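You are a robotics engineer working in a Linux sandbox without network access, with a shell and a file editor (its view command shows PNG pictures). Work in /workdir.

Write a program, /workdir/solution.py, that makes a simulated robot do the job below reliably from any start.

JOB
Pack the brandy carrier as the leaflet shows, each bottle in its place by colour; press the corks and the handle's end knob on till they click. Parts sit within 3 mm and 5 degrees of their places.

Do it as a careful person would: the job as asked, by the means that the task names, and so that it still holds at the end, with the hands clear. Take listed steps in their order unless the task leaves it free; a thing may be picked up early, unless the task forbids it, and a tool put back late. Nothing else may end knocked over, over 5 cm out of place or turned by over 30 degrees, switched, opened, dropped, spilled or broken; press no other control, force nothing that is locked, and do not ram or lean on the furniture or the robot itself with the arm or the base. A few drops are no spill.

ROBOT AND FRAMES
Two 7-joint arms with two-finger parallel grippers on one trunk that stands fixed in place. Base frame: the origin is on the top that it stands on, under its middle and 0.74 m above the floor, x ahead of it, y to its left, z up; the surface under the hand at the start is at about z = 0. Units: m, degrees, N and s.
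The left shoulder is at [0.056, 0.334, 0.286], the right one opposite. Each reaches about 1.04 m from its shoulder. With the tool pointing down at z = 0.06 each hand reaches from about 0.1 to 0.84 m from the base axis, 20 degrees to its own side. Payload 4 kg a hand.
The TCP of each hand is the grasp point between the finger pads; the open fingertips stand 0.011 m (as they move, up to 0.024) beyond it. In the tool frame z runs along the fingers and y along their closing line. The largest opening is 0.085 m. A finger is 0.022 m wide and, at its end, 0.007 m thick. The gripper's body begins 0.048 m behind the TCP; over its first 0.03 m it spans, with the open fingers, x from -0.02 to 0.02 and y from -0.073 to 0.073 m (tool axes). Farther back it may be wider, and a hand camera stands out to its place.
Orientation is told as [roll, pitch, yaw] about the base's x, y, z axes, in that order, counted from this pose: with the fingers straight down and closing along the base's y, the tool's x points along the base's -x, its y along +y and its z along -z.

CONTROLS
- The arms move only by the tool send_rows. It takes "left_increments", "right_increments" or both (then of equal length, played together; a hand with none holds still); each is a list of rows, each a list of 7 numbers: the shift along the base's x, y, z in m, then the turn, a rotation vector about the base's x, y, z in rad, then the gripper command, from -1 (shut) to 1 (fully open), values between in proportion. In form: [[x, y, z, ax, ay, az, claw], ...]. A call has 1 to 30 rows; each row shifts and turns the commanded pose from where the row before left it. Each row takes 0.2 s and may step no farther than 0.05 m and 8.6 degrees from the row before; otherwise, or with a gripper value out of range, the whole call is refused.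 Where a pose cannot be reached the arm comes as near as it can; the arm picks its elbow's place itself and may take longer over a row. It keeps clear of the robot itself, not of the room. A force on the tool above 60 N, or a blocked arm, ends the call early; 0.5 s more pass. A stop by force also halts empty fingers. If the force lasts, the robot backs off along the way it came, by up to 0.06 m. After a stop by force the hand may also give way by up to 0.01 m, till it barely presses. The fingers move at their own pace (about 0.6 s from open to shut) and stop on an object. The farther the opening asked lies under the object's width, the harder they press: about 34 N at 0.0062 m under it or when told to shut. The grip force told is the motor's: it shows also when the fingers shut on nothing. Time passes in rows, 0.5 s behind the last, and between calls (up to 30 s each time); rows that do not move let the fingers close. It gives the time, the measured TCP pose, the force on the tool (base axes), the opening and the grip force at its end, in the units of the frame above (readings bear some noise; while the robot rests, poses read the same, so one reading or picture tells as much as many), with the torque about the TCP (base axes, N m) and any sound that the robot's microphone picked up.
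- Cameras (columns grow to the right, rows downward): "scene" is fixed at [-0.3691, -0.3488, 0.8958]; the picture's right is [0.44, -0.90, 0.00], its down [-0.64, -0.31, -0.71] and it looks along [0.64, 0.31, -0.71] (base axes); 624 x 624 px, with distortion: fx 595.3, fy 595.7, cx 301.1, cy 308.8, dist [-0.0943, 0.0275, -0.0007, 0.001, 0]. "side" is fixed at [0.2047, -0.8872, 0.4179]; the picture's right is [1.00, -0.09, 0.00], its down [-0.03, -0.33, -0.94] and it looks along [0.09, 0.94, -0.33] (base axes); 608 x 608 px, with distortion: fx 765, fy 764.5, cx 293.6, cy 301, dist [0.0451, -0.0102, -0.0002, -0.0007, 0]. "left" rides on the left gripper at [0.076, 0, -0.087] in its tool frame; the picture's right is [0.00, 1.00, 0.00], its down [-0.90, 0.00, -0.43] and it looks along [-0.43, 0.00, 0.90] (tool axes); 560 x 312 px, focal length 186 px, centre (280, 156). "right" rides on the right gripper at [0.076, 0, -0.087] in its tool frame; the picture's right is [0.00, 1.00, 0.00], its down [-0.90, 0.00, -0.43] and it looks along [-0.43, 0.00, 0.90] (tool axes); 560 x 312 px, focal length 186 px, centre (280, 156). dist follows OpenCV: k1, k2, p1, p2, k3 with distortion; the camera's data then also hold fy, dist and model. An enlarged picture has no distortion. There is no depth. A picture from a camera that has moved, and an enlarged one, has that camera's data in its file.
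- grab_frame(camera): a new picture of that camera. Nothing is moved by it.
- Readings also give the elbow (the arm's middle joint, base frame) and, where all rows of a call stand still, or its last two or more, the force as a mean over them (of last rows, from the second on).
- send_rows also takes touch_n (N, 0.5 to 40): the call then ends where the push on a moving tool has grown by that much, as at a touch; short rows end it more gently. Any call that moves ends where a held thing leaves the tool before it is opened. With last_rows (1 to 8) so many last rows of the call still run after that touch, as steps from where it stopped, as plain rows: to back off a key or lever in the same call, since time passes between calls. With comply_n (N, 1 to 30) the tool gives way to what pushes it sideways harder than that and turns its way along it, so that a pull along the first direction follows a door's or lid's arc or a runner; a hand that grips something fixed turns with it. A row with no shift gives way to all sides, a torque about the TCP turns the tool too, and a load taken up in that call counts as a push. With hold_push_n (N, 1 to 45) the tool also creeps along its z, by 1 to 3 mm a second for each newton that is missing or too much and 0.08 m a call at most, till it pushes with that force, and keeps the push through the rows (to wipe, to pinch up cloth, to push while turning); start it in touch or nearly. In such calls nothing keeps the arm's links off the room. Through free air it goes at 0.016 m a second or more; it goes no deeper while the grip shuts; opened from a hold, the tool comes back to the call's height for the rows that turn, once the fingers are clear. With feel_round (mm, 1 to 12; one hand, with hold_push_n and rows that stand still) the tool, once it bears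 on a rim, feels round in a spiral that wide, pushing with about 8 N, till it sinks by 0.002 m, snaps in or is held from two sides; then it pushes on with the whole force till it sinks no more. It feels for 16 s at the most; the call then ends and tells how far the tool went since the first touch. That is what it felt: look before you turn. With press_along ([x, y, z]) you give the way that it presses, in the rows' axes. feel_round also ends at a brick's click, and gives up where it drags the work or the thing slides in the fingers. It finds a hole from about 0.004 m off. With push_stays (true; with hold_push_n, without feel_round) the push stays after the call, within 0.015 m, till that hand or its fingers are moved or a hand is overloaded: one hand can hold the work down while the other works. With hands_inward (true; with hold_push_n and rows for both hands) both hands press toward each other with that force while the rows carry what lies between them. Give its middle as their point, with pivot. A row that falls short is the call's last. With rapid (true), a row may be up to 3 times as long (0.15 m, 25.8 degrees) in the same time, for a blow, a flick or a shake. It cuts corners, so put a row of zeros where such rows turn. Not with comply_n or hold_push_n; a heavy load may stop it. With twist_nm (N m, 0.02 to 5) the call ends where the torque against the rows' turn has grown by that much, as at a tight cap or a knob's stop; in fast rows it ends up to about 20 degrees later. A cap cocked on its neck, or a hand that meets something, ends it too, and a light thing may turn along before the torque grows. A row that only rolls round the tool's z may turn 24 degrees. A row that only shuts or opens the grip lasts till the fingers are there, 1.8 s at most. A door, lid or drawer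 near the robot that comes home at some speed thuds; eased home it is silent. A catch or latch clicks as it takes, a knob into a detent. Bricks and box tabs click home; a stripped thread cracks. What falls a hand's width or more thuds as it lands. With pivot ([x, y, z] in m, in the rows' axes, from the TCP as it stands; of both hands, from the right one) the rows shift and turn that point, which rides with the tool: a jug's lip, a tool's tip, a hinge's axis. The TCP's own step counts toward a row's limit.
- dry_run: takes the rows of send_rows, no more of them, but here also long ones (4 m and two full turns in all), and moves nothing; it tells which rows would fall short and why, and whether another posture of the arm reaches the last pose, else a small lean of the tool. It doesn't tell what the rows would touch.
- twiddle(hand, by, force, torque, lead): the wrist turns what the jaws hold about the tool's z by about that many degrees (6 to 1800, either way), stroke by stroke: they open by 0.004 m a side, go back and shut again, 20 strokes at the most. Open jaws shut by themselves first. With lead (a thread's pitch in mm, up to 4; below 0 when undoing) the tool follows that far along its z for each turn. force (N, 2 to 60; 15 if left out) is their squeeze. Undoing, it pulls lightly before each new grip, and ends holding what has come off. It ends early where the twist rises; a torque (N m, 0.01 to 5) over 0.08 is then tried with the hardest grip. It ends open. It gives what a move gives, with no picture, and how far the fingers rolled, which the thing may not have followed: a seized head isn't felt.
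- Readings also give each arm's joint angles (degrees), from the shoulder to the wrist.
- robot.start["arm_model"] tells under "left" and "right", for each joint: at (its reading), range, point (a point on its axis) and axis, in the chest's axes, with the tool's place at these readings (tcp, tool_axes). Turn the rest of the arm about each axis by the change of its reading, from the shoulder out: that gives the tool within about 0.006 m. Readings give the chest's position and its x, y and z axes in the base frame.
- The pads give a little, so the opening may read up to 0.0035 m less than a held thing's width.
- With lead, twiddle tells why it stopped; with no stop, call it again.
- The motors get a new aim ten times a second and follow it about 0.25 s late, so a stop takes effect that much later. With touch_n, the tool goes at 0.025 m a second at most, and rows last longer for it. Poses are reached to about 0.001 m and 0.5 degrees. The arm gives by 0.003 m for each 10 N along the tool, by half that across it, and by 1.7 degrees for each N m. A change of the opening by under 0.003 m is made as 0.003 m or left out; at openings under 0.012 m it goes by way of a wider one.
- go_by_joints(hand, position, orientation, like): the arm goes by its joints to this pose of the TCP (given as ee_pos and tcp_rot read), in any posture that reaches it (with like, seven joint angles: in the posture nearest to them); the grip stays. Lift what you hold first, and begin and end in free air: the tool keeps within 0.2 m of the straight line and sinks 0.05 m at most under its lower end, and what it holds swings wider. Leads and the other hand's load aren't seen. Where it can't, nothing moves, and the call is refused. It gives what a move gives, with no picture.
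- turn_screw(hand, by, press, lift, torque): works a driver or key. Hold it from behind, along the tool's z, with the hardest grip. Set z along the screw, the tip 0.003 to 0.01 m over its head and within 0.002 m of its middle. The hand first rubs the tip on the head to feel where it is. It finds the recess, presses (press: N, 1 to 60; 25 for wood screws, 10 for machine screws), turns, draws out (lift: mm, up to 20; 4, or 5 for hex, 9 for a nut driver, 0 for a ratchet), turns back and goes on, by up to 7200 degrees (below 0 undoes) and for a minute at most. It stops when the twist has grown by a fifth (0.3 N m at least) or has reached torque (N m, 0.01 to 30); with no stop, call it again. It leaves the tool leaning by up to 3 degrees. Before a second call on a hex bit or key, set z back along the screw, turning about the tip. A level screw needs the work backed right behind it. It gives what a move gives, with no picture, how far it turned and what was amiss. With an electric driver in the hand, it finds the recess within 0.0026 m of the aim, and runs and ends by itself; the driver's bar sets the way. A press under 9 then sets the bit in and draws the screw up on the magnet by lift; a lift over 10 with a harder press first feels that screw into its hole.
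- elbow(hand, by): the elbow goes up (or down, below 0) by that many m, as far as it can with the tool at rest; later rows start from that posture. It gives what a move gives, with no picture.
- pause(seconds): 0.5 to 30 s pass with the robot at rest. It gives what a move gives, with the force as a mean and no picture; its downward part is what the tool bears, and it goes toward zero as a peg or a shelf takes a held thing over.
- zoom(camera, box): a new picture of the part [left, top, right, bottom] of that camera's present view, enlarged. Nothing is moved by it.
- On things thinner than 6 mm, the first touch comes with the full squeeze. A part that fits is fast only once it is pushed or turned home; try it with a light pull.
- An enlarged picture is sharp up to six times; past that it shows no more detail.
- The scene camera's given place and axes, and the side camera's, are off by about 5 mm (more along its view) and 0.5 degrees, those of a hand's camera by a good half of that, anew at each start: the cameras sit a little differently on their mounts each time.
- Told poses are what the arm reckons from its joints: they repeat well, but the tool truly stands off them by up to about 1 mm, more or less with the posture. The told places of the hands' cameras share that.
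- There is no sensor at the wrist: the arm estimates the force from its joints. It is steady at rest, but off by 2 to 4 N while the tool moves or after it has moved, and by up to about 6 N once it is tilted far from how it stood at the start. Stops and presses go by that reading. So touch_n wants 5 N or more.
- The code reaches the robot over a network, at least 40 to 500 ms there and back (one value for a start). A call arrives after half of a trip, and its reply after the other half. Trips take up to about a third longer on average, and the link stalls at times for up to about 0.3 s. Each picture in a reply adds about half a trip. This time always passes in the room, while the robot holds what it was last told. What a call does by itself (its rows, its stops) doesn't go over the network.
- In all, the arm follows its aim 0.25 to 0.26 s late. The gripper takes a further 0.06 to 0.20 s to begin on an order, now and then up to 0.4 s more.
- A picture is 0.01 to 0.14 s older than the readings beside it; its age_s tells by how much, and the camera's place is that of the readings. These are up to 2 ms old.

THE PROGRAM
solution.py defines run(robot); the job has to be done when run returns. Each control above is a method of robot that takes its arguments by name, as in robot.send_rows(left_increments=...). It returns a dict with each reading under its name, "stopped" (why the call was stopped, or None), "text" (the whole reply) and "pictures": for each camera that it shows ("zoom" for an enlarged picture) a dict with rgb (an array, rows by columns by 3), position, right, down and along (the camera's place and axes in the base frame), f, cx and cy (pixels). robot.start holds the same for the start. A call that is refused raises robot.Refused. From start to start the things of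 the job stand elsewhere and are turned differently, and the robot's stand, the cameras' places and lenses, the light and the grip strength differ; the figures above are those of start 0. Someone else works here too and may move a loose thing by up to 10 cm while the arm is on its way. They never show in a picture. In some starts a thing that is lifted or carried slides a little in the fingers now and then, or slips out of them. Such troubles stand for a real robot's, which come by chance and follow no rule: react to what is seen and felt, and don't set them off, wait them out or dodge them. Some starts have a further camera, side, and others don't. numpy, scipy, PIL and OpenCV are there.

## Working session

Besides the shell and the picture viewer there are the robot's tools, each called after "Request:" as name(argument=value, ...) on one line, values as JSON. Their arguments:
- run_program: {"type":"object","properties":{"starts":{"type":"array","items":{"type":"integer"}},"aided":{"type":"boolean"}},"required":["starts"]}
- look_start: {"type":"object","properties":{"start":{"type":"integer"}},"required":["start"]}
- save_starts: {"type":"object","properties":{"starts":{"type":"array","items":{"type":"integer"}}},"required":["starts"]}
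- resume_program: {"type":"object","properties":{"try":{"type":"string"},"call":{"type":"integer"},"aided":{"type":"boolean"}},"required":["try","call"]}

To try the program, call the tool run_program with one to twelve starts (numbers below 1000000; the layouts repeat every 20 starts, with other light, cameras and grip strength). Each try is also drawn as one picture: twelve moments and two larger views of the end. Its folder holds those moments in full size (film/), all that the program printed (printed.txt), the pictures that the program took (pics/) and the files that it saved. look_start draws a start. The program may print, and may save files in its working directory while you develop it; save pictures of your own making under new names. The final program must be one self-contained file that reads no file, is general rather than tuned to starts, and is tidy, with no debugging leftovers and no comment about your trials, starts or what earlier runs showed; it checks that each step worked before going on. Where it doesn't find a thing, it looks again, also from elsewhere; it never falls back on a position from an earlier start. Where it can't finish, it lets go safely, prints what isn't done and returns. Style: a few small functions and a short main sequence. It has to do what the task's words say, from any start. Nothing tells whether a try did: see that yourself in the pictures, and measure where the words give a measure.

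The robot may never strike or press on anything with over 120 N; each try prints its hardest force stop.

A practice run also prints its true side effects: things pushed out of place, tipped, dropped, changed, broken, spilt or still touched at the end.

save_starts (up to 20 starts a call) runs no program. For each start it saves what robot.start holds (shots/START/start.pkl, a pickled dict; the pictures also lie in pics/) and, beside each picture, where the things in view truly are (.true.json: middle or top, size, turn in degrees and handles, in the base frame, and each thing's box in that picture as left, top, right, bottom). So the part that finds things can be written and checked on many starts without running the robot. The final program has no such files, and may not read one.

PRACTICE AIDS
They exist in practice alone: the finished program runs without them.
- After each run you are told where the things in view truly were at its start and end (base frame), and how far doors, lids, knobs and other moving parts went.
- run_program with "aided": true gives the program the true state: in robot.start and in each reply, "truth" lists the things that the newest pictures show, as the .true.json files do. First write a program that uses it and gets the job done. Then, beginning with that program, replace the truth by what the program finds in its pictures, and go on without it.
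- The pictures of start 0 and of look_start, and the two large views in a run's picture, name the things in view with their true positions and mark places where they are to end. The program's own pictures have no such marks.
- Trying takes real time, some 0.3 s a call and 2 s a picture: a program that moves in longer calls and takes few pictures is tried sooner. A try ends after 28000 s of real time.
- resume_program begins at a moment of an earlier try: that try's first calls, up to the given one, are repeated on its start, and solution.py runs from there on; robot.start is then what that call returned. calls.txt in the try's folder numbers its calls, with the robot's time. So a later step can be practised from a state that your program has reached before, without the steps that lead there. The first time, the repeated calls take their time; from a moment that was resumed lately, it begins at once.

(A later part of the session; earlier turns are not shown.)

Request:
run_program(starts=[460,461,462,463,464,466,467,469,470,473,474,477])

```text
start 460: the program ran to its end; ended at 1209 s after 493 calls; force stops 0; side effects: none; picture: runs/025_start460/film.png
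truly, at the start (base frame, m): bottle carrier middle [0.213, 0.096, 0.085], turned -72.0 degrees; divider card middle [0.32, -0.075, 0.029], turned 0.0 degrees; divider card middle [0.32, -0.125, 0.029], turned 0.0 degrees; plum brandy bottle middle [0.33, 0.452, 0.059], turned -128.0 degrees; quince brandy bottle middle [0.243, 0.439, 0.059], turned 46.0 degrees; sage brandy bottle middle [0.101, 0.204, 0.059], turned 18.0 degrees; cherry liqueur bottle middle [0.347, 0.353, 0.059], turned -63.0 degrees; walnut liqueur bottle middle [0.393, 0.147, 0.059], turned -49.0 degrees; fig brandy bottle middle [0.183, 0.306, 0.059], turned -41.0 degrees; handle rod middle [0.401, -0.2, 0.026], turned 0.0 degrees; cork middle [0.062, 0.08, 0.013], turned 35.0 degrees; cork middle [0.272, -0.03, 0.013], turned -87.0 degrees; cork middle [0.377, -0.368, 0.013], turned 68.0 degrees; cork middle [0.396, 0.058, 0.013], turned -163.0 degrees; cork middle [0.257, -0.235, 0.013], turned -28.0 degrees; cork middle [0.066, -0.065, 0.013], turned 93.0 degrees
truly, at the end (base frame, m): bottle carrier middle [0.549, -0.139, 0.085], turned -91.0 degrees; divider card middle [0.548, -0.162, 0.033], turned -3.0 degrees; divider card middle [0.549, -0.117, 0.033], turned -1.0 degrees; plum brandy bottle middle [0.528, -0.093, 0.067], turned -10.0 degrees; quince brandy bottle middle [0.527, -0.138, 0.067], turned -165.0 degrees; sage brandy bottle middle [0.526, -0.184, 0.067], turned 153.0 degrees; cherry liqueur bottle middle [0.572, -0.094, 0.067], turned 145.0 degrees; walnut liqueur bottle middle [0.572, -0.139, 0.067], turned -65.0 degrees; fig brandy bottle middle [0.571, -0.184, 0.067], turned 93.0 degrees; handle rod middle [0.549, -0.143, 0.151], turned -1.0 degrees; cork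 middle [0.527, -0.138, 0.126], turned 19.0 degrees; cork middle [0.572, -0.094, 0.126], turned 153.0 degrees; cork middle [0.528, -0.093, 0.126], turned -143.0 degrees; cork middle [0.572, -0.139, 0.126], turned -166.0 degrees; cork middle [0.571, -0.184, 0.126], turned 16.0 degrees; cork middle [0.526, -0.184, 0.126], turned -119.0 degrees

start 461: the program ran to its end; ended at 1012 s after 479 calls; force stops 0; side effects: none; picture: runs/025_start461/film.png
truly, at the start (base frame, m): bottle carrier middle [0.262, 0.061, 0.085], turned 1.0 degrees; divider card middle [0.42, -0.125, 0.029], turned 0.0 degrees; divider card middle [0.42, -0.175, 0.029], turned 0.0 degrees; plum brandy bottle middle [0.497, 0.393, 0.059], turned -100.0 degrees; quince brandy bottle middle [0.34, 0.437, 0.059], turned 61.0 degrees; sage brandy bottle middle [0.3, 0.277, 0.059], turned 66.0 degrees; cherry liqueur bottle middle [0.446, 0.201, 0.059], turned -24.0 degrees; walnut liqueur bottle middle [0.439, 0.121, 0.059], turned 165.0 degrees; fig brandy bottle middle [0.386, 0.289, 0.059], turned 158.0 degrees; handle rod middle [0.501, -0.25, 0.026], turned 0.0 degrees; cork middle [0.415, 0.064, 0.013], turned -16.0 degrees; cork middle [0.286, 0.185, 0.013], turned -36.0 degrees; cork middle [0.381, -0.269, 0.013], turned -155.0 degrees; cork middle [0.368, -0.022, 0.013], turned 112.0 degrees; cork middle [0.091, -0.117, 0.013], turned -156.0 degrees; cork middle [0.327, -0.38, 0.013], turned -126.0 degrees
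truly, at the end (base frame, m): bottle carrier middle [0.286, 0.06, 0.085], turned -91.0 degrees; divider card middle [0.286, 0.038, 0.033], turned 0.0 degrees; divider card middle [0.287, 0.083, 0.033], turned -1.0 degrees; plum brandy bottle middle [0.265, 0.106, 0.067], turned 64.0 degrees; quince brandy bottle middle [0.264, 0.06, 0.067], turned 4.0 degrees; sage brandy bottle middle [0.263, 0.015, 0.067], turned 170.0 degrees; cherry liqueur bottle middle [0.31, 0.104, 0.067], turned -70.0 degrees; walnut liqueur bottle middle [0.308, 0.06, 0.067], turned 134.0 degrees; fig brandy bottle middle [0.307, 0.015, 0.067], turned -172.0 degrees; handle rod middle [0.285, 0.057, 0.151], turned -1.0 degrees; cork middle [0.265, 0.106, 0.126], turned -77.0 degrees; cork middle [0.31, 0.104, 0.126], turned -112.0 degrees; cork middle [0.308, 0.06, 0.126], turned -81.0 degrees; cork middle [0.307, 0.015, 0.126], turned -174.0 degrees; cork middle [0.263, 0.015, 0.126], turned -111.0 degrees; cork middle [0.264, 0.06, 0.126], turned -66.0 degrees

start 462: the program ran to its end; ended at 1507 s after 571 calls; force stops 0; side effects: none; picture: runs/025_start462/film.png
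truly, at the start (base frame, m): bottle carrier middle [0.379, 0.031, 0.085], turned -92.0 degrees; divider card middle [0.42, -0.125, 0.029], turned 0.0 degrees; divider card middle [0.42, -0.175, 0.029], turned 0.0 degrees; plum brandy bottle middle [0.431, 0.362, 0.059], turned 115.0 degrees; quince brandy bottle middle [0.288, 0.35, 0.059], turned 172.0 degrees; sage brandy bottle middle [0.305, 0.203, 0.059], turned 36.0 degrees; cherry liqueur bottle middle [0.34, 0.285, 0.059], turned -75.0 degrees; walnut liqueur bottle middle [0.444, 0.195, 0.059], turned 112.0 degrees; fig brandy bottle middle [0.173, 0.273, 0.059], turned -71.0 degrees; handle rod middle [0.501, -0.25, 0.026], turned 0.0 degrees; cork middle [0.638, -0.167, 0.013], turned -155.0 degrees; cork middle [0.134, -0.212, 0.013], turned 26.0 degrees; cork middle [0.499, -0.021, 0.013], turned -110.0 degrees; cork middle [0.192, -0.218, 0.013], turned -26.0 degrees; cork middle [0.331, -0.277, 0.013], turned -113.0 degrees; cork middle [0.221, 0.093, 0.013], turned 17.0 degrees
truly, at the end (base frame, m): bottle carrier middle [0.345, 0.039, 0.085], turned -90.0 degrees; divider card middle [0.345, 0.017, 0.033], turned 0.0 degrees; divider card middle [0.345, 0.062, 0.033], turned 0.0 degrees; plum brandy bottle middle [0.323, 0.084, 0.067], turned -67.0 degrees; quince brandy bottle middle [0.322, 0.04, 0.067], turned 127.0 degrees; sage brandy bottle middle [0.324, -0.005, 0.067], turned -149.0 degrees; cherry liqueur bottle middle [0.368, 0.084, 0.067], turned -119.0 degrees; walnut liqueur bottle middle [0.368, 0.04, 0.067], turned 67.0 degrees; fig brandy bottle middle [0.368, -0.006, 0.067], turned 20.0 degrees; handle rod middle [0.345, 0.036, 0.151], turned 0.0 degrees; cork middle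 [0.368, 0.04, 0.126], turned -125.0 degrees; cork middle [0.323, 0.084, 0.126], turned -108.0 degrees; cork middle [0.368, 0.084, 0.126], turned -124.0 degrees; cork middle [0.368, -0.006, 0.126], turned -2.0 degrees; cork middle [0.322, 0.04, 0.126], turned -79.0 degrees; cork middle [0.324, -0.005, 0.126], turned 171.0 degrees
Trouble: the green bottle's cork is not where it was

start 463: the program ran to its end; ended at 1367 s after 606 calls; force stops 0; side effects: none; picture: runs/025_start463/film.png
truly, at the start (base frame, m): bottle carrier middle [0.329, 0.155, 0.085], turned -155.0 degrees; divider card middle [0.42, -0.025, 0.029], turned 0.0 degrees; divider card middle [0.42, -0.075, 0.029], turned 0.0 degrees; plum brandy bottle middle [0.323, 0.603, 0.059], turned -24.0 degrees; quince brandy bottle middle [0.137, 0.416, 0.059], turned -145.0 degrees; sage brandy bottle middle [0.244, 0.335, 0.059], turned 12.0 degrees; cherry liqueur bottle middle [0.414, 0.466, 0.059], turned -15.0 degrees; walnut liqueur bottle middle [0.434, 0.272, 0.059], turned -11.0 degrees; fig brandy bottle middle [0.426, 0.372, 0.059], turned -36.0 degrees; handle rod middle [0.501, -0.15, 0.026], turned 0.0 degrees; cork middle [0.302, -0.216, 0.013], turned 44.0 degrees; cork middle [0.346, -0.143, 0.013], turned -164.0 degrees; cork middle [0.493, 0.094, 0.013], turned -153.0 degrees; cork middle [0.408, -0.211, 0.013], turned 120.0 degrees; cork middle [0.143, 0.04, 0.013], turned 135.0 degrees; cork middle [0.12, -0.151, 0.013], turned 126.0 degrees
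truly, at the end (base frame, m): bottle carrier middle [0.342, 0.159, 0.085], turned -90.0 degrees; divider card middle [0.343, 0.137, 0.033], turned 0.0 degrees; divider card middle [0.342, 0.182, 0.033], turned 1.0 degrees; plum brandy bottle middle [0.32, 0.204, 0.067], turned 127.0 degrees; quince brandy bottle middle [0.32, 0.16, 0.067], turned 80.0 degrees; sage brandy bottle middle [0.32, 0.114, 0.067], turned 102.0 degrees; cherry liqueur bottle middle [0.365, 0.205, 0.067], turned -90.0 degrees; walnut liqueur bottle middle [0.365, 0.16, 0.067], turned -40.0 degrees; fig brandy bottle middle [0.366, 0.114, 0.067], turned -19.0 degrees; handle rod middle [0.342, 0.155, 0.151], turned 0.0 degrees; cork middle [0.32, 0.204, 0.126], turned 121.0 degrees; cork middle [0.366, 0.114, 0.126], turned -163.0 degrees; cork middle [0.365, 0.16, 0.126], turned 148.0 degrees; cork middle [0.365, 0.205, 0.126], turned 59.0 degrees; cork middle [0.32, 0.16, 0.126], turned 139.0 degrees; cork middle [0.32, 0.114, 0.126], turned 98.0 degrees
Trouble: the purple bottle's cork is not where it was
Trouble: the yellow bottle's cork has not clicked
Trouble: the green bottle's cork is not where it was

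start 464: the program ran to its end; ended at 1011 s after 488 calls; force stops 0; side effects: none; picture: runs/025_start464/film.png
truly, at the start (base frame, m): bottle carrier middle [0.287, 0.117, 0.085], turned 75.0 degrees; divider card middle [0.42, -0.075, 0.029], turned 0.0 degrees; divider card middle [0.42, -0.125, 0.029], turned 0.0 degrees; plum brandy bottle middle [0.455, 0.439, 0.059], turned -137.0 degrees; quince brandy bottle middle [0.208, 0.362, 0.059], turned -132.0 degrees; sage brandy bottle middle [0.217, 0.282, 0.059], turned -82.0 degrees; cherry liqueur bottle middle [0.505, 0.255, 0.059], turned -106.0 degrees; walnut liqueur bottle middle [0.525, 0.352, 0.059], turned -156.0 degrees; fig brandy bottle middle [0.304, 0.268, 0.059], turned -79.0 degrees; handle rod middle [0.501, -0.2, 0.026], turned 0.0 degrees; cork middle [0.163, -0.041, 0.013], turned -98.0 degrees; cork middle [0.252, -0.237, 0.013], turned 26.0 degrees; cork middle [0.162, -0.197, 0.013], turned 44.0 degrees; cork middle [0.383, -0.243, 0.013], turned 144.0 degrees; cork middle [0.435, 0.069, 0.013], turned -18.0 degrees; cork middle [0.345, -0.041, 0.013], turned -85.0 degrees
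truly, at the end (base frame, m): bottle carrier middle [0.305, 0.101, 0.085], turned -90.0 degrees; divider card middle [0.305, 0.079, 0.033], turned 0.0 degrees; divider card middle [0.305, 0.123, 0.033], turned 1.0 degrees; plum brandy bottle middle [0.284, 0.146, 0.067], turned 44.0 degrees; quince brandy bottle middle [0.284, 0.1, 0.067], turned 167.0 degrees; sage brandy bottle middle [0.282, 0.056, 0.067], turned 128.0 degrees; cherry liqueur bottle middle [0.328, 0.145, 0.067], turned -151.0 degrees; walnut liqueur bottle middle [0.328, 0.1, 0.067], turned 158.0 degrees; fig brandy bottle middle [0.329, 0.056, 0.067], turned -4.0 degrees; handle rod middle [0.305, 0.097, 0.151], turned 0.0 degrees; cork middle [0.284, 0.1, 0.126], turned -68.0 degrees; cork middle [0.282, 0.056, 0.126], turned 86.0 degrees; cork middle [0.328, 0.1, 0.126], turned 12.0 degrees; cork middle [0.284, 0.146, 0.126], turned 173.0 degrees; cork middle [0.329, 0.056, 0.126], turned -6.0 degrees; cork middle [0.328, 0.145, 0.126], turned -142.0 degrees

start 466: the program ran to its end; ended at 1151 s after 488 calls; force stops 0; side effects: none; picture: runs/025_start466/film.png
truly, at the start (base frame, m): bottle carrier middle [0.191, 0.042, 0.085], turned 101.0 degrees; divider card middle [0.32, -0.175, 0.029], turned 0.0 degrees; divider card middle [0.32, -0.225, 0.029], turned 0.0 degrees; plum brandy bottle middle [0.332, 0.346, 0.059], turned -142.0 degrees; quince brandy bottle middle [0.127, 0.26, 0.059], turned -109.0 degrees; sage brandy bottle middle [0.184, 0.17, 0.059], turned 155.0 degrees; cherry liqueur bottle middle [0.341, 0.205, 0.059], turned -100.0 degrees; walnut liqueur bottle middle [0.343, -0.018, 0.059], turned -87.0 degrees; fig brandy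 bottle middle [0.257, 0.246, 0.059], turned -72.0 degrees; handle rod middle [0.401, -0.3, 0.026], turned 0.0 degrees; cork middle [0.124, -0.188, 0.013], turned -23.0 degrees; cork middle [0.055, -0.064, 0.013], turned -163.0 degrees; cork middle [0.093, 0.123, 0.013], turned -48.0 degrees; cork middle [0.447, -0.069, 0.013], turned 156.0 degrees; cork middle [0.288, 0.073, 0.013], turned -180.0 degrees; cork middle [0.307, -0.315, 0.013], turned 159.0 degrees
truly, at the end (base frame, m): bottle carrier middle [0.545, -0.141, 0.085], turned -90.0 degrees; divider card middle [0.545, -0.163, 0.033], turned -1.0 degrees; divider card middle [0.545, -0.118, 0.033], turned 1.0 degrees; plum brandy bottle middle [0.523, -0.097, 0.067], turned 9.0 degrees; quince brandy bottle middle [0.523, -0.141, 0.067], turned 129.0 degrees; sage brandy bottle middle [0.523, -0.185, 0.067], turned -85.0 degrees; cherry liqueur bottle middle [0.568, -0.096, 0.067], turned -71.0 degrees; walnut liqueur bottle middle [0.567, -0.14, 0.067], turned -87.0 degrees; fig brandy bottle middle [0.567, -0.186, 0.067], turned -87.0 degrees; handle rod middle [0.544, -0.144, 0.151], turned 0.0 degrees; cork middle [0.568, -0.096, 0.126], turned 96.0 degrees; cork middle [0.523, -0.097, 0.126], turned 122.0 degrees; cork middle [0.523, -0.141, 0.126], turned -94.0 degrees; cork middle [0.567, -0.186, 0.126], turned 61.0 degrees; cork middle [0.567, -0.14, 0.126], turned 167.0 degrees; cork middle [0.523, -0.185, 0.126], turned -95.0 degrees

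start 467: the program ran to its end; ended at 1069 s after 494 calls; force stops 0; side effects: none; picture: runs/025_start467/film.png
truly, at the start (base frame, m): bottle carrier middle [0.387, -0.005, 0.085], turned 85.0 degrees; divider card middle [0.42, -0.175, 0.029], turned 0.0 degrees; divider card middle [0.42, -0.225, 0.029], turned 0.0 degrees; plum brandy bottle middle [0.495, 0.333, 0.059], turned -107.0 degrees; quince brandy bottle middle [0.299, 0.37, 0.059], turned 107.0 degrees; sage brandy bottle middle [0.213, 0.028, 0.059], turned -16.0 degrees; cherry liqueur bottle middle [0.469, 0.258, 0.059], turned -106.0 degrees; walnut liqueur bottle middle [0.451, 0.119, 0.059], turned -137.0 degrees; fig brandy bottle middle [0.304, 0.134, 0.059], turned 84.0 degrees; handle rod middle [0.501, -0.3, 0.026], turned 0.0 degrees; cork middle [0.655, -0.116, 0.013], turned 143.0 degrees; cork middle [0.109, -0.146, 0.013], turned 140.0 degrees; cork middle [0.582, -0.181, 0.013], turned -112.0 degrees; cork middle [0.5, -0.075, 0.013], turned 115.0 degrees; cork middle [0.265, -0.065, 0.013], turned -53.0 degrees; cork middle [0.419, -0.361, 0.013], turned 45.0 degrees
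truly, at the end (base frame, m): bottle carrier middle [0.406, -0.021, 0.085], turned -90.0 degrees; divider card middle [0.406, -0.043, 0.033], turned 1.0 degrees; divider card middle [0.406, 0.001, 0.033], turned 1.0 degrees; plum brandy bottle middle [0.383, 0.024, 0.067], turned 68.0 degrees; quince brandy bottle middle [0.384, -0.021, 0.067], turned 51.0 degrees; sage brandy bottle middle [0.385, -0.067, 0.067], turned 75.0 degrees; cherry liqueur bottle middle [0.429, 0.025, 0.067], turned -151.0 degrees; walnut liqueur bottle middle [0.429, -0.02, 0.067], turned 174.0 degrees; fig brandy bottle middle [0.429, -0.065, 0.067], turned 83.0 degrees; handle rod middle [0.406, -0.024, 0.151], turned 0.0 degrees; cork middle [0.429, -0.02, 0.126], turned 143.0 degrees; cork middle [0.385, -0.067, 0.126], turned -138.0 degrees; cork middle [0.429, 0.025, 0.126], turned 23.0 degrees; cork middle [0.429, -0.065, 0.126], turned 160.0 degrees; cork middle [0.383, 0.024, 0.126], turned -146.0 degrees; cork middle [0.384, -0.021, 0.126], turned 91.0 degrees

start 469: the program ran to its end; ended at 1137 s after 486 calls; force stops 0; side effects: none; picture: runs/025_start469/film.png
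truly, at the start (base frame, m): bottle carrier middle [0.363, -0.068, 0.085], turned -145.0 degrees; divider card middle [0.42, -0.275, 0.029], turned 0.0 degrees; divider card middle [0.42, -0.325, 0.029], turned 0.0 degrees; plum brandy bottle middle [0.416, 0.283, 0.059], turned -47.0 degrees; quince brandy bottle middle [0.138, 0.22, 0.059], turned 121.0 degrees; sage brandy bottle middle [0.297, 0.11, 0.059], turned -9.0 degrees; cherry liqueur bottle middle [0.467, 0.136, 0.059], turned 9.0 degrees; walnut liqueur bottle middle [0.426, 0.061, 0.059], turned -88.0 degrees; fig brandy bottle middle [0.124, 0.004, 0.059], turned 126.0 degrees; handle rod middle [0.501, -0.4, 0.026], turned 0.0 degrees; cork middle [0.566, -0.254, 0.013], turned -138.0 degrees; cork middle [0.213, -0.104, 0.013], turned -14.0 degrees; cork middle [0.558, -0.327, 0.013], turned 96.0 degrees; cork middle [0.283, -0.203, 0.013], turned 96.0 degrees; cork middle [0.563, -0.044, 0.013], turned -13.0 degrees; cork middle [0.197, -0.316, 0.013], turned 159.0 degrees
truly, at the end (base frame, m): bottle carrier middle [0.405, -0.08, 0.085], turned -89.0 degrees; divider card middle [0.406, -0.102, 0.033], turned 0.0 degrees; divider card middle [0.405, -0.057, 0.033], turned 0.0 degrees; plum brandy bottle middle [0.383, -0.035, 0.067], turned 149.0 degrees; quince brandy bottle middle [0.382, -0.08, 0.067], turned 167.0 degrees; sage brandy bottle middle [0.384, -0.124, 0.067], turned 127.0 degrees; cherry liqueur bottle middle [0.428, -0.035, 0.067], turned -21.0 degrees; walnut liqueur bottle middle [0.428, -0.079, 0.067], turned -72.0 degrees; fig brandy bottle middle [0.429, -0.125, 0.067], turned 112.0 degrees; handle rod middle [0.406, -0.083, 0.151], turned 1.0 degrees; cork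 middle [0.428, -0.079, 0.126], turned -62.0 degrees; cork middle [0.384, -0.124, 0.126], turned 77.0 degrees; cork middle [0.383, -0.035, 0.126], turned 98.0 degrees; cork middle [0.428, -0.035, 0.126], turned 126.0 degrees; cork middle [0.429, -0.125, 0.126], turned 14.0 degrees; cork middle [0.382, -0.08, 0.126], turned -95.0 degrees

start 470: the program ran to its end; ended at 1207 s after 491 calls; force stops 0; side effects: none; picture: runs/025_start470/film.png
truly, at the start (base frame, m): bottle carrier middle [0.18, -0.006, 0.085], turned 96.0 degrees; divider card middle [0.42, -0.225, 0.029], turned 0.0 degrees; divider card middle [0.42, -0.275, 0.029], turned 0.0 degrees; plum brandy bottle middle [0.49, 0.143, 0.059], turned 35.0 degrees; quince brandy bottle middle [0.373, 0.378, 0.059], turned 29.0 degrees; sage brandy bottle middle [0.384, 0.018, 0.059], turned 104.0 degrees; cherry liqueur bottle middle [0.379, 0.259, 0.059], turned -65.0 degrees; walnut liqueur bottle middle [0.33, 0.133, 0.059], turned 82.0 degrees; fig brandy bottle middle [0.228, 0.181, 0.059], turned -24.0 degrees; handle rod middle [0.501, -0.35, 0.026], turned 0.0 degrees; cork middle [0.623, -0.184, 0.013], turned -124.0 degrees; cork middle [0.085, -0.116, 0.013], turned 85.0 degrees; cork middle [0.287, -0.124, 0.013], turned -175.0 degrees; cork middle [0.558, -0.14, 0.013], turned 139.0 degrees; cork middle [0.3, -0.386, 0.013], turned -165.0 degrees; cork middle [0.147, -0.18, 0.013], turned -147.0 degrees
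truly, at the end (base frame, m): bottle carrier middle [0.505, 0.0, 0.085], turned -88.0 degrees; divider card middle [0.505, -0.023, 0.033], turned 1.0 degrees; divider card middle [0.504, 0.022, 0.033], turned 4.0 degrees; plum brandy bottle middle [0.48, 0.043, 0.067], turned -128.0 degrees; quince brandy bottle middle [0.483, -0.001, 0.067], turned -28.0 degrees; sage brandy bottle middle [0.484, -0.045, 0.067], turned -126.0 degrees; cherry liqueur bottle middle [0.526, 0.045, 0.067], turned -110.0 degrees; walnut liqueur bottle middle [0.527, 0.0, 0.067], turned 69.0 degrees; fig brandy bottle middle [0.529, -0.044, 0.067], turned -38.0 degrees; handle rod middle [0.505, -0.004, 0.151], turned 2.0 degrees; cork middle [0.527, 0.0, 0.126], turned -141.0 degrees; cork middle [0.483, -0.001, 0.126], turned -153.0 degrees; cork middle [0.529, -0.044, 0.126], turned -144.0 degrees; cork middle [0.526, 0.045, 0.126], turned 170.0 degrees; cork middle [0.484, -0.045, 0.126], turned -44.0 degrees; cork middle [0.48, 0.043, 0.126], turned 35.0 degrees

start 473: the program ran to its end; ended at 1689 s after 643 calls; force stops 0; side effects: none; picture: runs/025_start473/film.png
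truly, at the start (base frame, m): bottle carrier middle [0.405, -0.129, 0.085], turned 15.0 degrees; divider card middle [0.42, -0.275, 0.029], turned 0.0 degrees; divider card middle [0.42, -0.325, 0.029], turned 0.0 degrees; plum brandy bottle middle [0.478, 0.231, 0.059], turned -141.0 degrees; quince brandy bottle middle [0.21, 0.283, 0.059], turned -151.0 degrees; sage brandy bottle middle [0.177, -0.068, 0.059], turned -148.0 degrees; cherry liqueur bottle middle [0.367, 0.107, 0.059], turned -80.0 degrees; walnut liqueur bottle middle [0.469, 0.006, 0.059], turned 71.0 degrees; fig brandy bottle middle [0.226, 0.074, 0.059], turned -23.0 degrees; handle rod middle [0.501, -0.4, 0.026], turned 0.0 degrees; cork middle [0.276, -0.107, 0.013], turned -9.0 degrees; cork middle [0.619, -0.256, 0.013], turned 82.0 degrees; cork middle [0.377, -0.225, 0.013], turned 97.0 degrees; cork middle [0.249, -0.175, 0.013], turned -179.0 degrees; cork middle [0.431, -0.4, 0.013], turned 121.0 degrees; cork middle [0.239, -0.389, 0.013], turned -18.0 degrees
truly, at the end (base frame, m): bottle carrier middle [0.388, -0.099, 0.085], turned -88.0 degrees; divider card middle [0.389, -0.121, 0.033], turned 1.0 degrees; divider card middle [0.387, -0.076, 0.033], turned 2.0 degrees; plum brandy bottle middle [0.365, -0.055, 0.067], turned 146.0 degrees; quince brandy bottle middle [0.366, -0.098, 0.067], turned -165.0 degrees; sage brandy bottle middle [0.367, -0.143, 0.067], turned -86.0 degrees; cherry liqueur bottle middle [0.409, -0.052, 0.067], turned -109.0 degrees; walnut liqueur bottle middle [0.411, -0.098, 0.067], turned 72.0 degrees; fig brandy bottle middle [0.412, -0.143, 0.067], turned -22.0 degrees; handle rod middle [0.388, -0.103, 0.151], turned 1.0 degrees;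 cork middle [0.411, -0.098, 0.126], turned 36.0 degrees; cork middle [0.412, -0.143, 0.126], turned 139.0 degrees; cork middle [0.409, -0.052, 0.126], turned 113.0 degrees; cork middle [0.367, -0.143, 0.126], turned -94.0 degrees; cork middle [0.365, -0.055, 0.126], turned -165.0 degrees; cork middle [0.366, -0.098, 0.126], turned 63.0 degrees
Trouble: the blue bottle's cork is not where it was
Trouble: the yellow bottle's cork has slipped
Trouble: the green bottle's cork is not where it was

start 474: the program ran to its end; ended at 1268 s after 523 calls; force stops 0; side effects: none; picture: runs/025_start474/film.png
truly, at the start (base frame, m): bottle carrier middle [0.272, 0.096, 0.085], turned 170.0 degrees; divider card middle [0.42, -0.075, 0.029], turned 0.0 degrees; divider card middle [0.42, -0.125, 0.029], turned 0.0 degrees; plum brandy bottle middle [0.431, 0.408, 0.059], turned -94.0 degrees; quince brandy bottle middle [0.227, 0.49, 0.059], turned 169.0 degrees; sage brandy bottle middle [0.231, 0.275, 0.059], turned -49.0 degrees; cherry liqueur bottle middle [0.474, 0.265, 0.059], turned 75.0 degrees; walnut liqueur bottle middle [0.4, 0.301, 0.059], turned -178.0 degrees; fig brandy bottle middle [0.308, 0.361, 0.059], turned -95.0 degrees; handle rod middle [0.501, -0.2, 0.026], turned 0.0 degrees; cork middle [0.187, -0.104, 0.013], turned 51.0 degrees; cork middle [0.354, -0.217, 0.013], turned -131.0 degrees; cork middle [0.424, -0.257, 0.013], turned 136.0 degrees; cork middle [0.659, -0.08, 0.013], turned -1.0 degrees; cork middle [0.446, 0.144, 0.013], turned 104.0 degrees; cork middle [0.4, -0.038, 0.013], turned 28.0 degrees
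truly, at the end (base frame, m): bottle carrier middle [0.325, 0.12, 0.085], turned -90.0 degrees; divider card middle [0.326, 0.097, 0.033], turned 1.0 degrees; divider card middle [0.325, 0.142, 0.033], turned 0.0 degrees; plum brandy bottle middle [0.302, 0.164, 0.067], turned 176.0 degrees; quince brandy bottle middle [0.303, 0.12, 0.067], turned 79.0 degrees; sage brandy bottle middle [0.303, 0.073, 0.067], turned 57.0 degrees; cherry liqueur bottle middle [0.348, 0.164, 0.067], turned 30.0 degrees; walnut liqueur bottle middle [0.348, 0.12, 0.067], turned 137.0 degrees; fig brandy bottle middle [0.348, 0.075, 0.067], turned -35.0 degrees; handle rod middle [0.326, 0.116, 0.151], turned 0.0 degrees; cork middle [0.303, 0.073, 0.126], turned 81.0 degrees; cork middle [0.303, 0.12, 0.126], turned -11.0 degrees; cork middle [0.348, 0.075, 0.126], turned -163.0 degrees; cork middle [0.302, 0.164, 0.126], turned 14.0 degrees; cork middle [0.348, 0.12, 0.126], turned 42.0 degrees; cork middle [0.348, 0.164, 0.126], turned 73.0 degrees
Trouble: the right hand stopped on its way: stopped in row 4 (right hand): the held thing left the tool; the commanded pose is now the measured one

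start 477: the program ran to its end; ended at 1040 s after 484 calls; force stops 0; side effects: none; picture: runs/025_start477/film.png
truly, at the start (base frame, m): bottle carrier middle [0.228, -0.021, 0.085], turned 145.0 degrees; divider card middle [0.42, -0.225, 0.029], turned 0.0 degrees; divider card middle [0.42, -0.275, 0.029], turned 0.0 degrees; plum brandy bottle middle [0.313, 0.276, 0.059], turned -15.0 degrees; quince brandy bottle middle [0.111, 0.2, 0.059], turned 176.0 degrees; sage brandy bottle middle [0.415, 0.129, 0.059], turned 50.0 degrees; cherry liqueur bottle middle [0.391, 0.252, 0.059], turned 49.0 degrees; walnut liqueur bottle middle [0.39, -0.008, 0.059], turned 95.0 degrees; fig brandy bottle middle [0.281, 0.138, 0.059], turned 97.0 degrees; handle rod middle [0.501, -0.35, 0.026], turned 0.0 degrees; cork middle [0.256, -0.355, 0.013], turned -22.0 degrees; cork middle [0.453, -0.06, 0.013], turned -135.0 degrees; cork middle [0.399, -0.311, 0.013], turned 65.0 degrees; cork middle [0.205, -0.362, 0.013], turned 50.0 degrees; cork middle [0.575, -0.307, 0.013], turned 100.0 degrees; cork middle [0.351, -0.37, 0.013], turned 44.0 degrees
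truly, at the end (base frame, m): bottle carrier middle [0.284, 0.0, 0.085], turned -90.0 degrees; divider card middle [0.284, -0.023, 0.033], turned 0.0 degrees; divider card middle [0.283, 0.022, 0.033], turned 1.0 degrees; plum brandy bottle middle [0.261, 0.044, 0.067], turned -134.0 degrees; quince brandy bottle middle [0.262, 0.001, 0.067], turned -123.0 degrees; sage brandy bottle middle [0.262, -0.045, 0.067], turned -128.0 degrees; cherry liqueur bottle middle [0.306, 0.044, 0.067], turned 4.0 degrees; walnut liqueur bottle middle [0.307, 0.001, 0.067], turned 80.0 degrees; fig brandy bottle middle [0.307, -0.044, 0.067], turned 98.0 degrees; handle rod middle [0.283, -0.004, 0.151], turned 1.0 degrees; cork middle [0.261, 0.044, 0.126], turned -157.0 degrees; cork middle [0.306, 0.044, 0.126], turned -150.0 degrees; cork middle [0.307, 0.001, 0.126], turned 65.0 degrees; cork middle [0.262, 0.001, 0.126], turned 168.0 degrees; cork middle [0.307, -0.044, 0.126], turned 161.0 degrees; cork middle [0.262, -0.045, 0.126], turned -166.0 degrees
```

```bash
cd /workdir; python3 tmp/endm.py 025; cat tmp/endm.py; ls runs/025_start460 runs/025_start460/film | head -40
```

```text
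import cv2,numpy as np,glob,sys
ims=[]
for d in sorted(glob.glob(f'/workdir/runs/{sys.argv[1]}_start*')):
    f=sorted(glob.glob(d+'/pics/*.png')+glob.glob(d+'/pics/*.jpg'))[-2]; im=cv2.resize(cv2.imread(f),(420,234)); cv2.putText(im,d[-3:],(5,20),0,.7,(0,0,255),2); ims.append(im)
ims+=[ims[0]*0]*(-len(ims)%4)
cv2.imwrite('/workdir/tmp/m.jpg',np.vstack([np.hstack(ims[i:i+4]) for i in range(0,len(ims),4)]))
runs/025_start460:
calls.txt
film
film.png
pics
printed.txt
solution.py

runs/025_start460/film:
00_0s.png
01_45s.png
02_73s.png
03_154s.png
04_218s.png
05_274s.png
06_398s.png
07_497s.png
08_693s.png
09_957s.png
10_1064s.png
11_1209s.png
```

View /workdir/tmp/m.jpg

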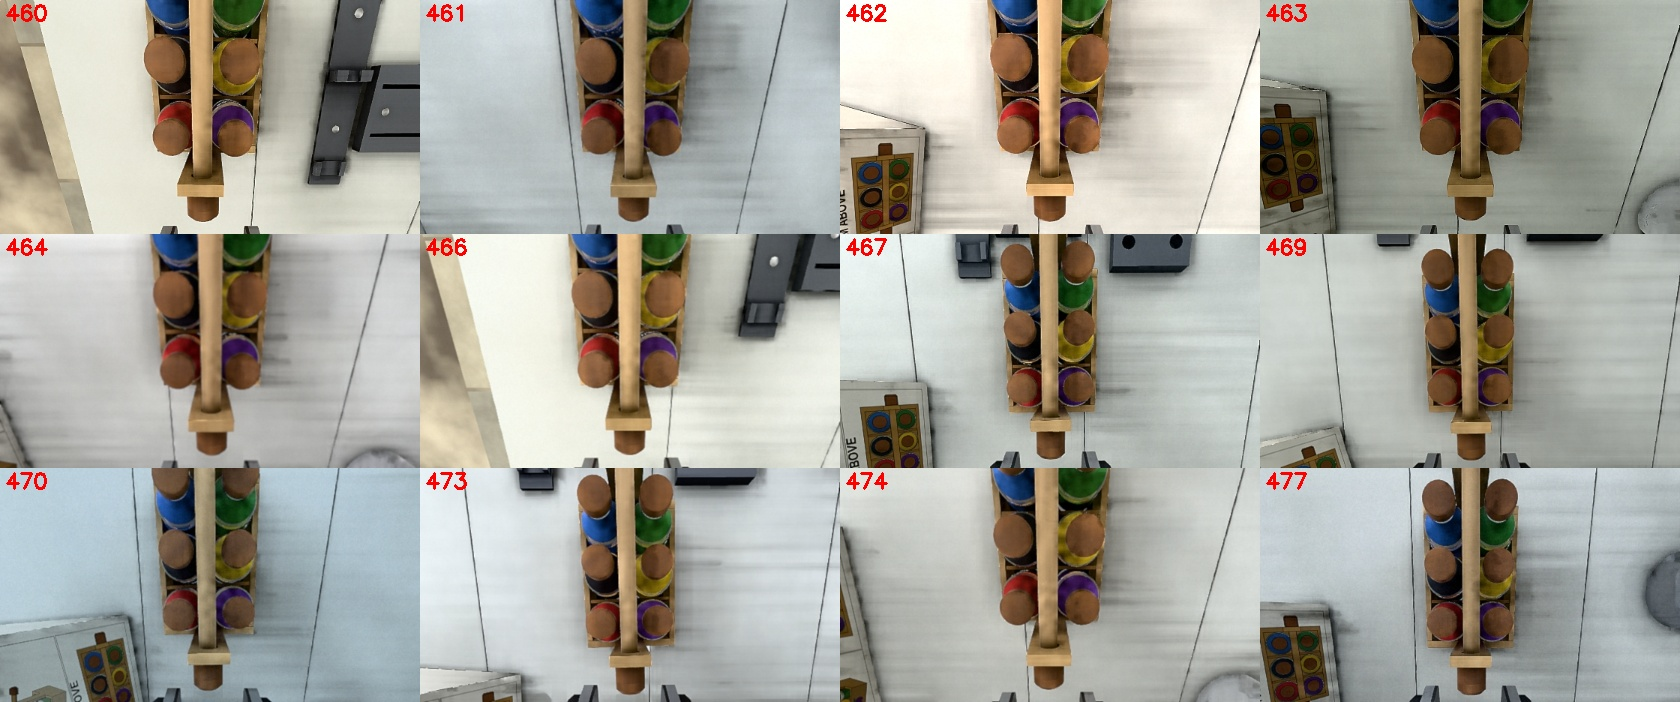

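```bash
cd /workdir; cat > tmp/meas025.py <<'E'
import numpy as np
D={460:((549,-139,-91),[(548,-162,-3),(549,-117,-1)],[(528,-93),(527,-138),(526,-184),(572,-94),(572,-139),(571,-184)],(549,-143,-1)),
461:((286,60,-91),[(286,38,0),(287,83,-1)],[(265,106),(264,60),(263,15),(310,104),(308,60),(307,15)],(285,57,-1)),
462:((345,39,-90),[(345,17,0),(345,62,0)],[(323,84),(322,40),(324,-5),(368,84),(368,40),(368,-6)],(345,36,0)),
463:((342,159,-90),[(343,137,0),(342,182,1)],[(320,204),(320,160),(320,114),(365,205),(365,160),(366,114)],(342,155,0)),
464:((305,101,-90),[(305,79,0),(305,123,1)],[(284,146),(284,100),(282,56),(328,145),(328,100),(329,56)],(305,97,0)),
466:((545,-141,-90),[(545,-163,-1),(545,-118,1)],[(523,-97),(523,-141),(523,-185),(568,-96),(567,-140),(567,-186)],(544,-144,0)),
467:((406,-21,-90),[(406,-43,1),(406,1,1)],[(383,24),(384,-21),(385,-67),(429,25),(429,-20),(429,-65)],(406,-24,0)),
469:((405,-80,-89),[(406,-102,0),(405,-57,0)],[(383,-35),(382,-80),(384,-124),(428,-35),(428,-79),(429,-125)],(406,-83,1)),
470:((505,0,-88),[(505,-23,1),(504,22,4)],[(480,43),(483,-1),(484,-45),(526,45),(527,0),(529,-44)],(505,-4,2)),
473:((388,-99,-88),[(389,-121,1),(387,-76,2)],[(365,-55),(366,-98),(367,-143),(409,-52),(411,-98),(412,-143)],(388,-103,1)),
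474:((325,120,-90),[(326,97,1),(325,142,0)],[(302,164),(303,120),(303,73),(348,164),(348,120),(348,75)],(326,116,0)),
477:((284,0,-90),[(284,-23,0),(283,22,1)],[(261,44),(262,1),(262,-45),(306,44),(307,1),(307,-44)],(283,-4,1))}
for s,(c,cards,bots,rod) in D.items():
    a=np.radians(c[2]);R=np.array([[np.cos(a),-np.sin(a)],[np.sin(a),np.cos(a)]])
    loc=lambda p:R.T@(np.array(p[:2])-c[:2])
    eb=max(np.linalg.norm(loc(p)-g) for p,g in zip(bots,[(-45,-22.5),(0,-22.5),(45,-22.5),(-45,22.5),(0,22.5),(45,22.5)]))
    ec=max(np.linalg.norm(loc(p)-g) for p,g in zip(cards,[(22.5,0),(-22.5,0)]))
    ac=max(abs(p[2]-c[2]-90) for p in cards)
    print(s,'bottle %.1f card %.1f mm %d deg rod'%(eb,ec,ac),loc(rod).round(1),rod[2]-c[2]-90)
E
python3 tmp/meas025.py; for d in runs/025_start*; do echo $d $(grep -c -i snap $d/calls.txt) $(grep -c -i thud $d/calls.txt) $(cmp $d/solution.py solution.py && echo same); done; head -5 runs/025_start474/calls.txt; python3 dev/troubles.py runs/025_start462 runs/025_start463 runs/025_start473 runs/025_start474 2>&1 | tail -40; cat dev/troubles.py
```

```text
460 bottle 0.9 card 0.8 mm 2 deg rod [4.  0.1] 0
461 bottle 0.9 card 0.8 mm 1 deg rod [ 3.  -0.9] 0
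462 bottle 1.8 card 0.5 mm 0 deg rod [ 3. -0.] 0
463 bottle 1.5 card 1.1 mm 1 deg rod [ 4. -0.] 0
464 bottle 1.8 card 0.5 mm 1 deg rod [ 4. -0.] 0
466 bottle 1.1 card 0.5 mm 1 deg rod [ 3. -1.] 0
467 bottle 1.8 card 0.5 mm 1 deg rod [ 3. -0.] 0
469 bottle 1.6 card 0.8 mm 1 deg rod [3.  0.9] 0
470 bottle 1.5 card 0.9 mm 2 deg rod [ 4.  -0.1] 0
473 bottle 1.9 card 0.6 mm 1 deg rod [ 4.  -0.1] -1
474 bottle 2.1 card 1.1 mm 1 deg rod [4. 1.] 0
477 bottle 1.1 card 1.1 mm 1 deg rod [ 4. -1.] 1
runs/025_start460 0 0 same
runs/025_start461 0 0 same
runs/025_start462 0 0 same
runs/025_start463 0 0 same
runs/025_start464 0 0 same
runs/025_start466 0 0 same
runs/025_start467 0 0 same
runs/025_start469 0 0 same
runs/025_start470 0 0 same
runs/025_start473 0 0 same
runs/025_start474 0 0 same
runs/025_start477 0 0 same
1 1.3 s send_rows
2 9.5 s go_by_joints
3 10.7 s send_rows
4 18.7 s go_by_joints
5 19.7 s send_rows
Traceback (most recent call last):
  File "/workdir/dev/troubles.py", line 13, in <module>
    cv2.imwrite("/workdir/tmp/m.jpg", np.vstack(rows))
                                      ~~~~~~~~~^^^^^^
ValueError: need at least one array to concatenate
"""Montage of the four pictures before each look round (but the first) and the one after it."""
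import glob, sys, cv2, numpy as np
rows = []
for run in sys.argv[1:]:
    d = f"/workdir/runs/{run}"
    pics = sorted((int(f.split("/")[-1][:3]), f) for f in glob.glob(d + "/pics/*.png"))[4:]
    starts = [i for i, p in enumerate(pics) if "right" in p[1] and "zoom" in pics[i - 1][1]][1:]
    for i in starts:
        ims = []
        for n, f in [pics[i - 4], pics[i - 3], pics[i - 1], pics[min(i + 8, len(pics) - 1)]]:
            im = cv2.resize(cv2.imread(f), (400, 223)); cv2.putText(im, f"{run[-3:]}:{n}", (5, 20), 0, .7, (0, 0, 255), 2); ims.append(im)
        rows.append(np.hstack(ims))
cv2.imwrite("/workdir/tmp/m.jpg", np.vstack(rows))
```

```bash
cd /workdir; ls runs/025_start474/pics | head -30; ls runs/025_start474/pics | wc -l; for s in 462 463 473 474; do echo == $s; grep -n go_by_joints runs/025_start$s/calls.txt | tr '\n' ';'; echo; done
```

```text
000_left.json
000_left.png
000_right.json
000_right.png
000_scene.json
000_scene.png
000_side.json
000_side.png
008_zoom.json
008_zoom.png
011_zoom.json
011_zoom.png
015_zoom.json
015_zoom.png
018_zoom.json
018_zoom.png
021_right.json
021_right.png
024_right.json
024_right.png
028_right.json
028_right.png
031_right.json
031_right.png
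036_left.json
036_left.png
039_left.json
039_left.png
043_left.json
043_left.png
344
== 462
2:2 10.7 s go_by_joints;4:4 20.4 s go_by_joints;379:379 976.4 s go_by_joints;383:383 986.4 s go_by_joints;567:567 1495.5 s go_by_joints;571:571 1507.1 s go_by_joints;
== 463
2:2 9.4 s go_by_joints;4:4 17.9 s go_by_joints;305:305 676.4 s go_by_joints;309:309 680.9 s go_by_joints;405:405 938.1 s go_by_joints;409:409 942.0 s go_by_joints;448:448 1036.1 s go_by_joints;452:452 1040.3 s go_by_joints;602:602 1356.5 s go_by_joints;606:606 1366.9 s go_by_joints;
== 473
2:2 9.1 s go_by_joints;4:4 18.7 s go_by_joints;283:283 741.6 s go_by_joints;287:287 750.8 s go_by_joints;391:391 1041.8 s go_by_joints;401:401 1070.3 s go_by_joints;470:470 1269.1 s go_by_joints;474:474 1274.4 s go_by_joints;639:639 1679.0 s go_by_joints;643:643 1688.6 s go_by_joints;
== 474
2:2 9.5 s go_by_joints;4:4 18.7 s go_by_joints;66:66 222.0 s go_by_joints;70:70 230.0 s go_by_joints;519:519 1256.3 s go_by_joints;523:523 1267.5 s go_by_joints;
```

```bash
cd /workdir; cat > tmp/tr2.py <<'E'
import glob, cv2, numpy as np
rows=[]
for s,call in ((462,379),(463,305),(463,405),(463,448),(473,283),(473,391),(473,470),(474,66)):
    pics=sorted((int(f.split('/')[-1].split('_')[0]),f) for f in glob.glob(f'runs/025_start{s}/pics/*.png'))
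    before=[p for p in pics if p[0]<=call][-3:]; after=[p for p in pics if p[0]>call][:2]
    ims=[]
    for n,f in before+after:
        im=cv2.resize(cv2.imread(f),(360,200)); cv2.putText(im,f'{s}:{n}',(5,20),0,.7,(0,0,255),2); ims.append(im)
    rows.append(np.hstack(ims))
cv2.imwrite('tmp/m.jpg',np.vstack(rows))
E
python3 tmp/tr2.py
```

```text
(no output)
```

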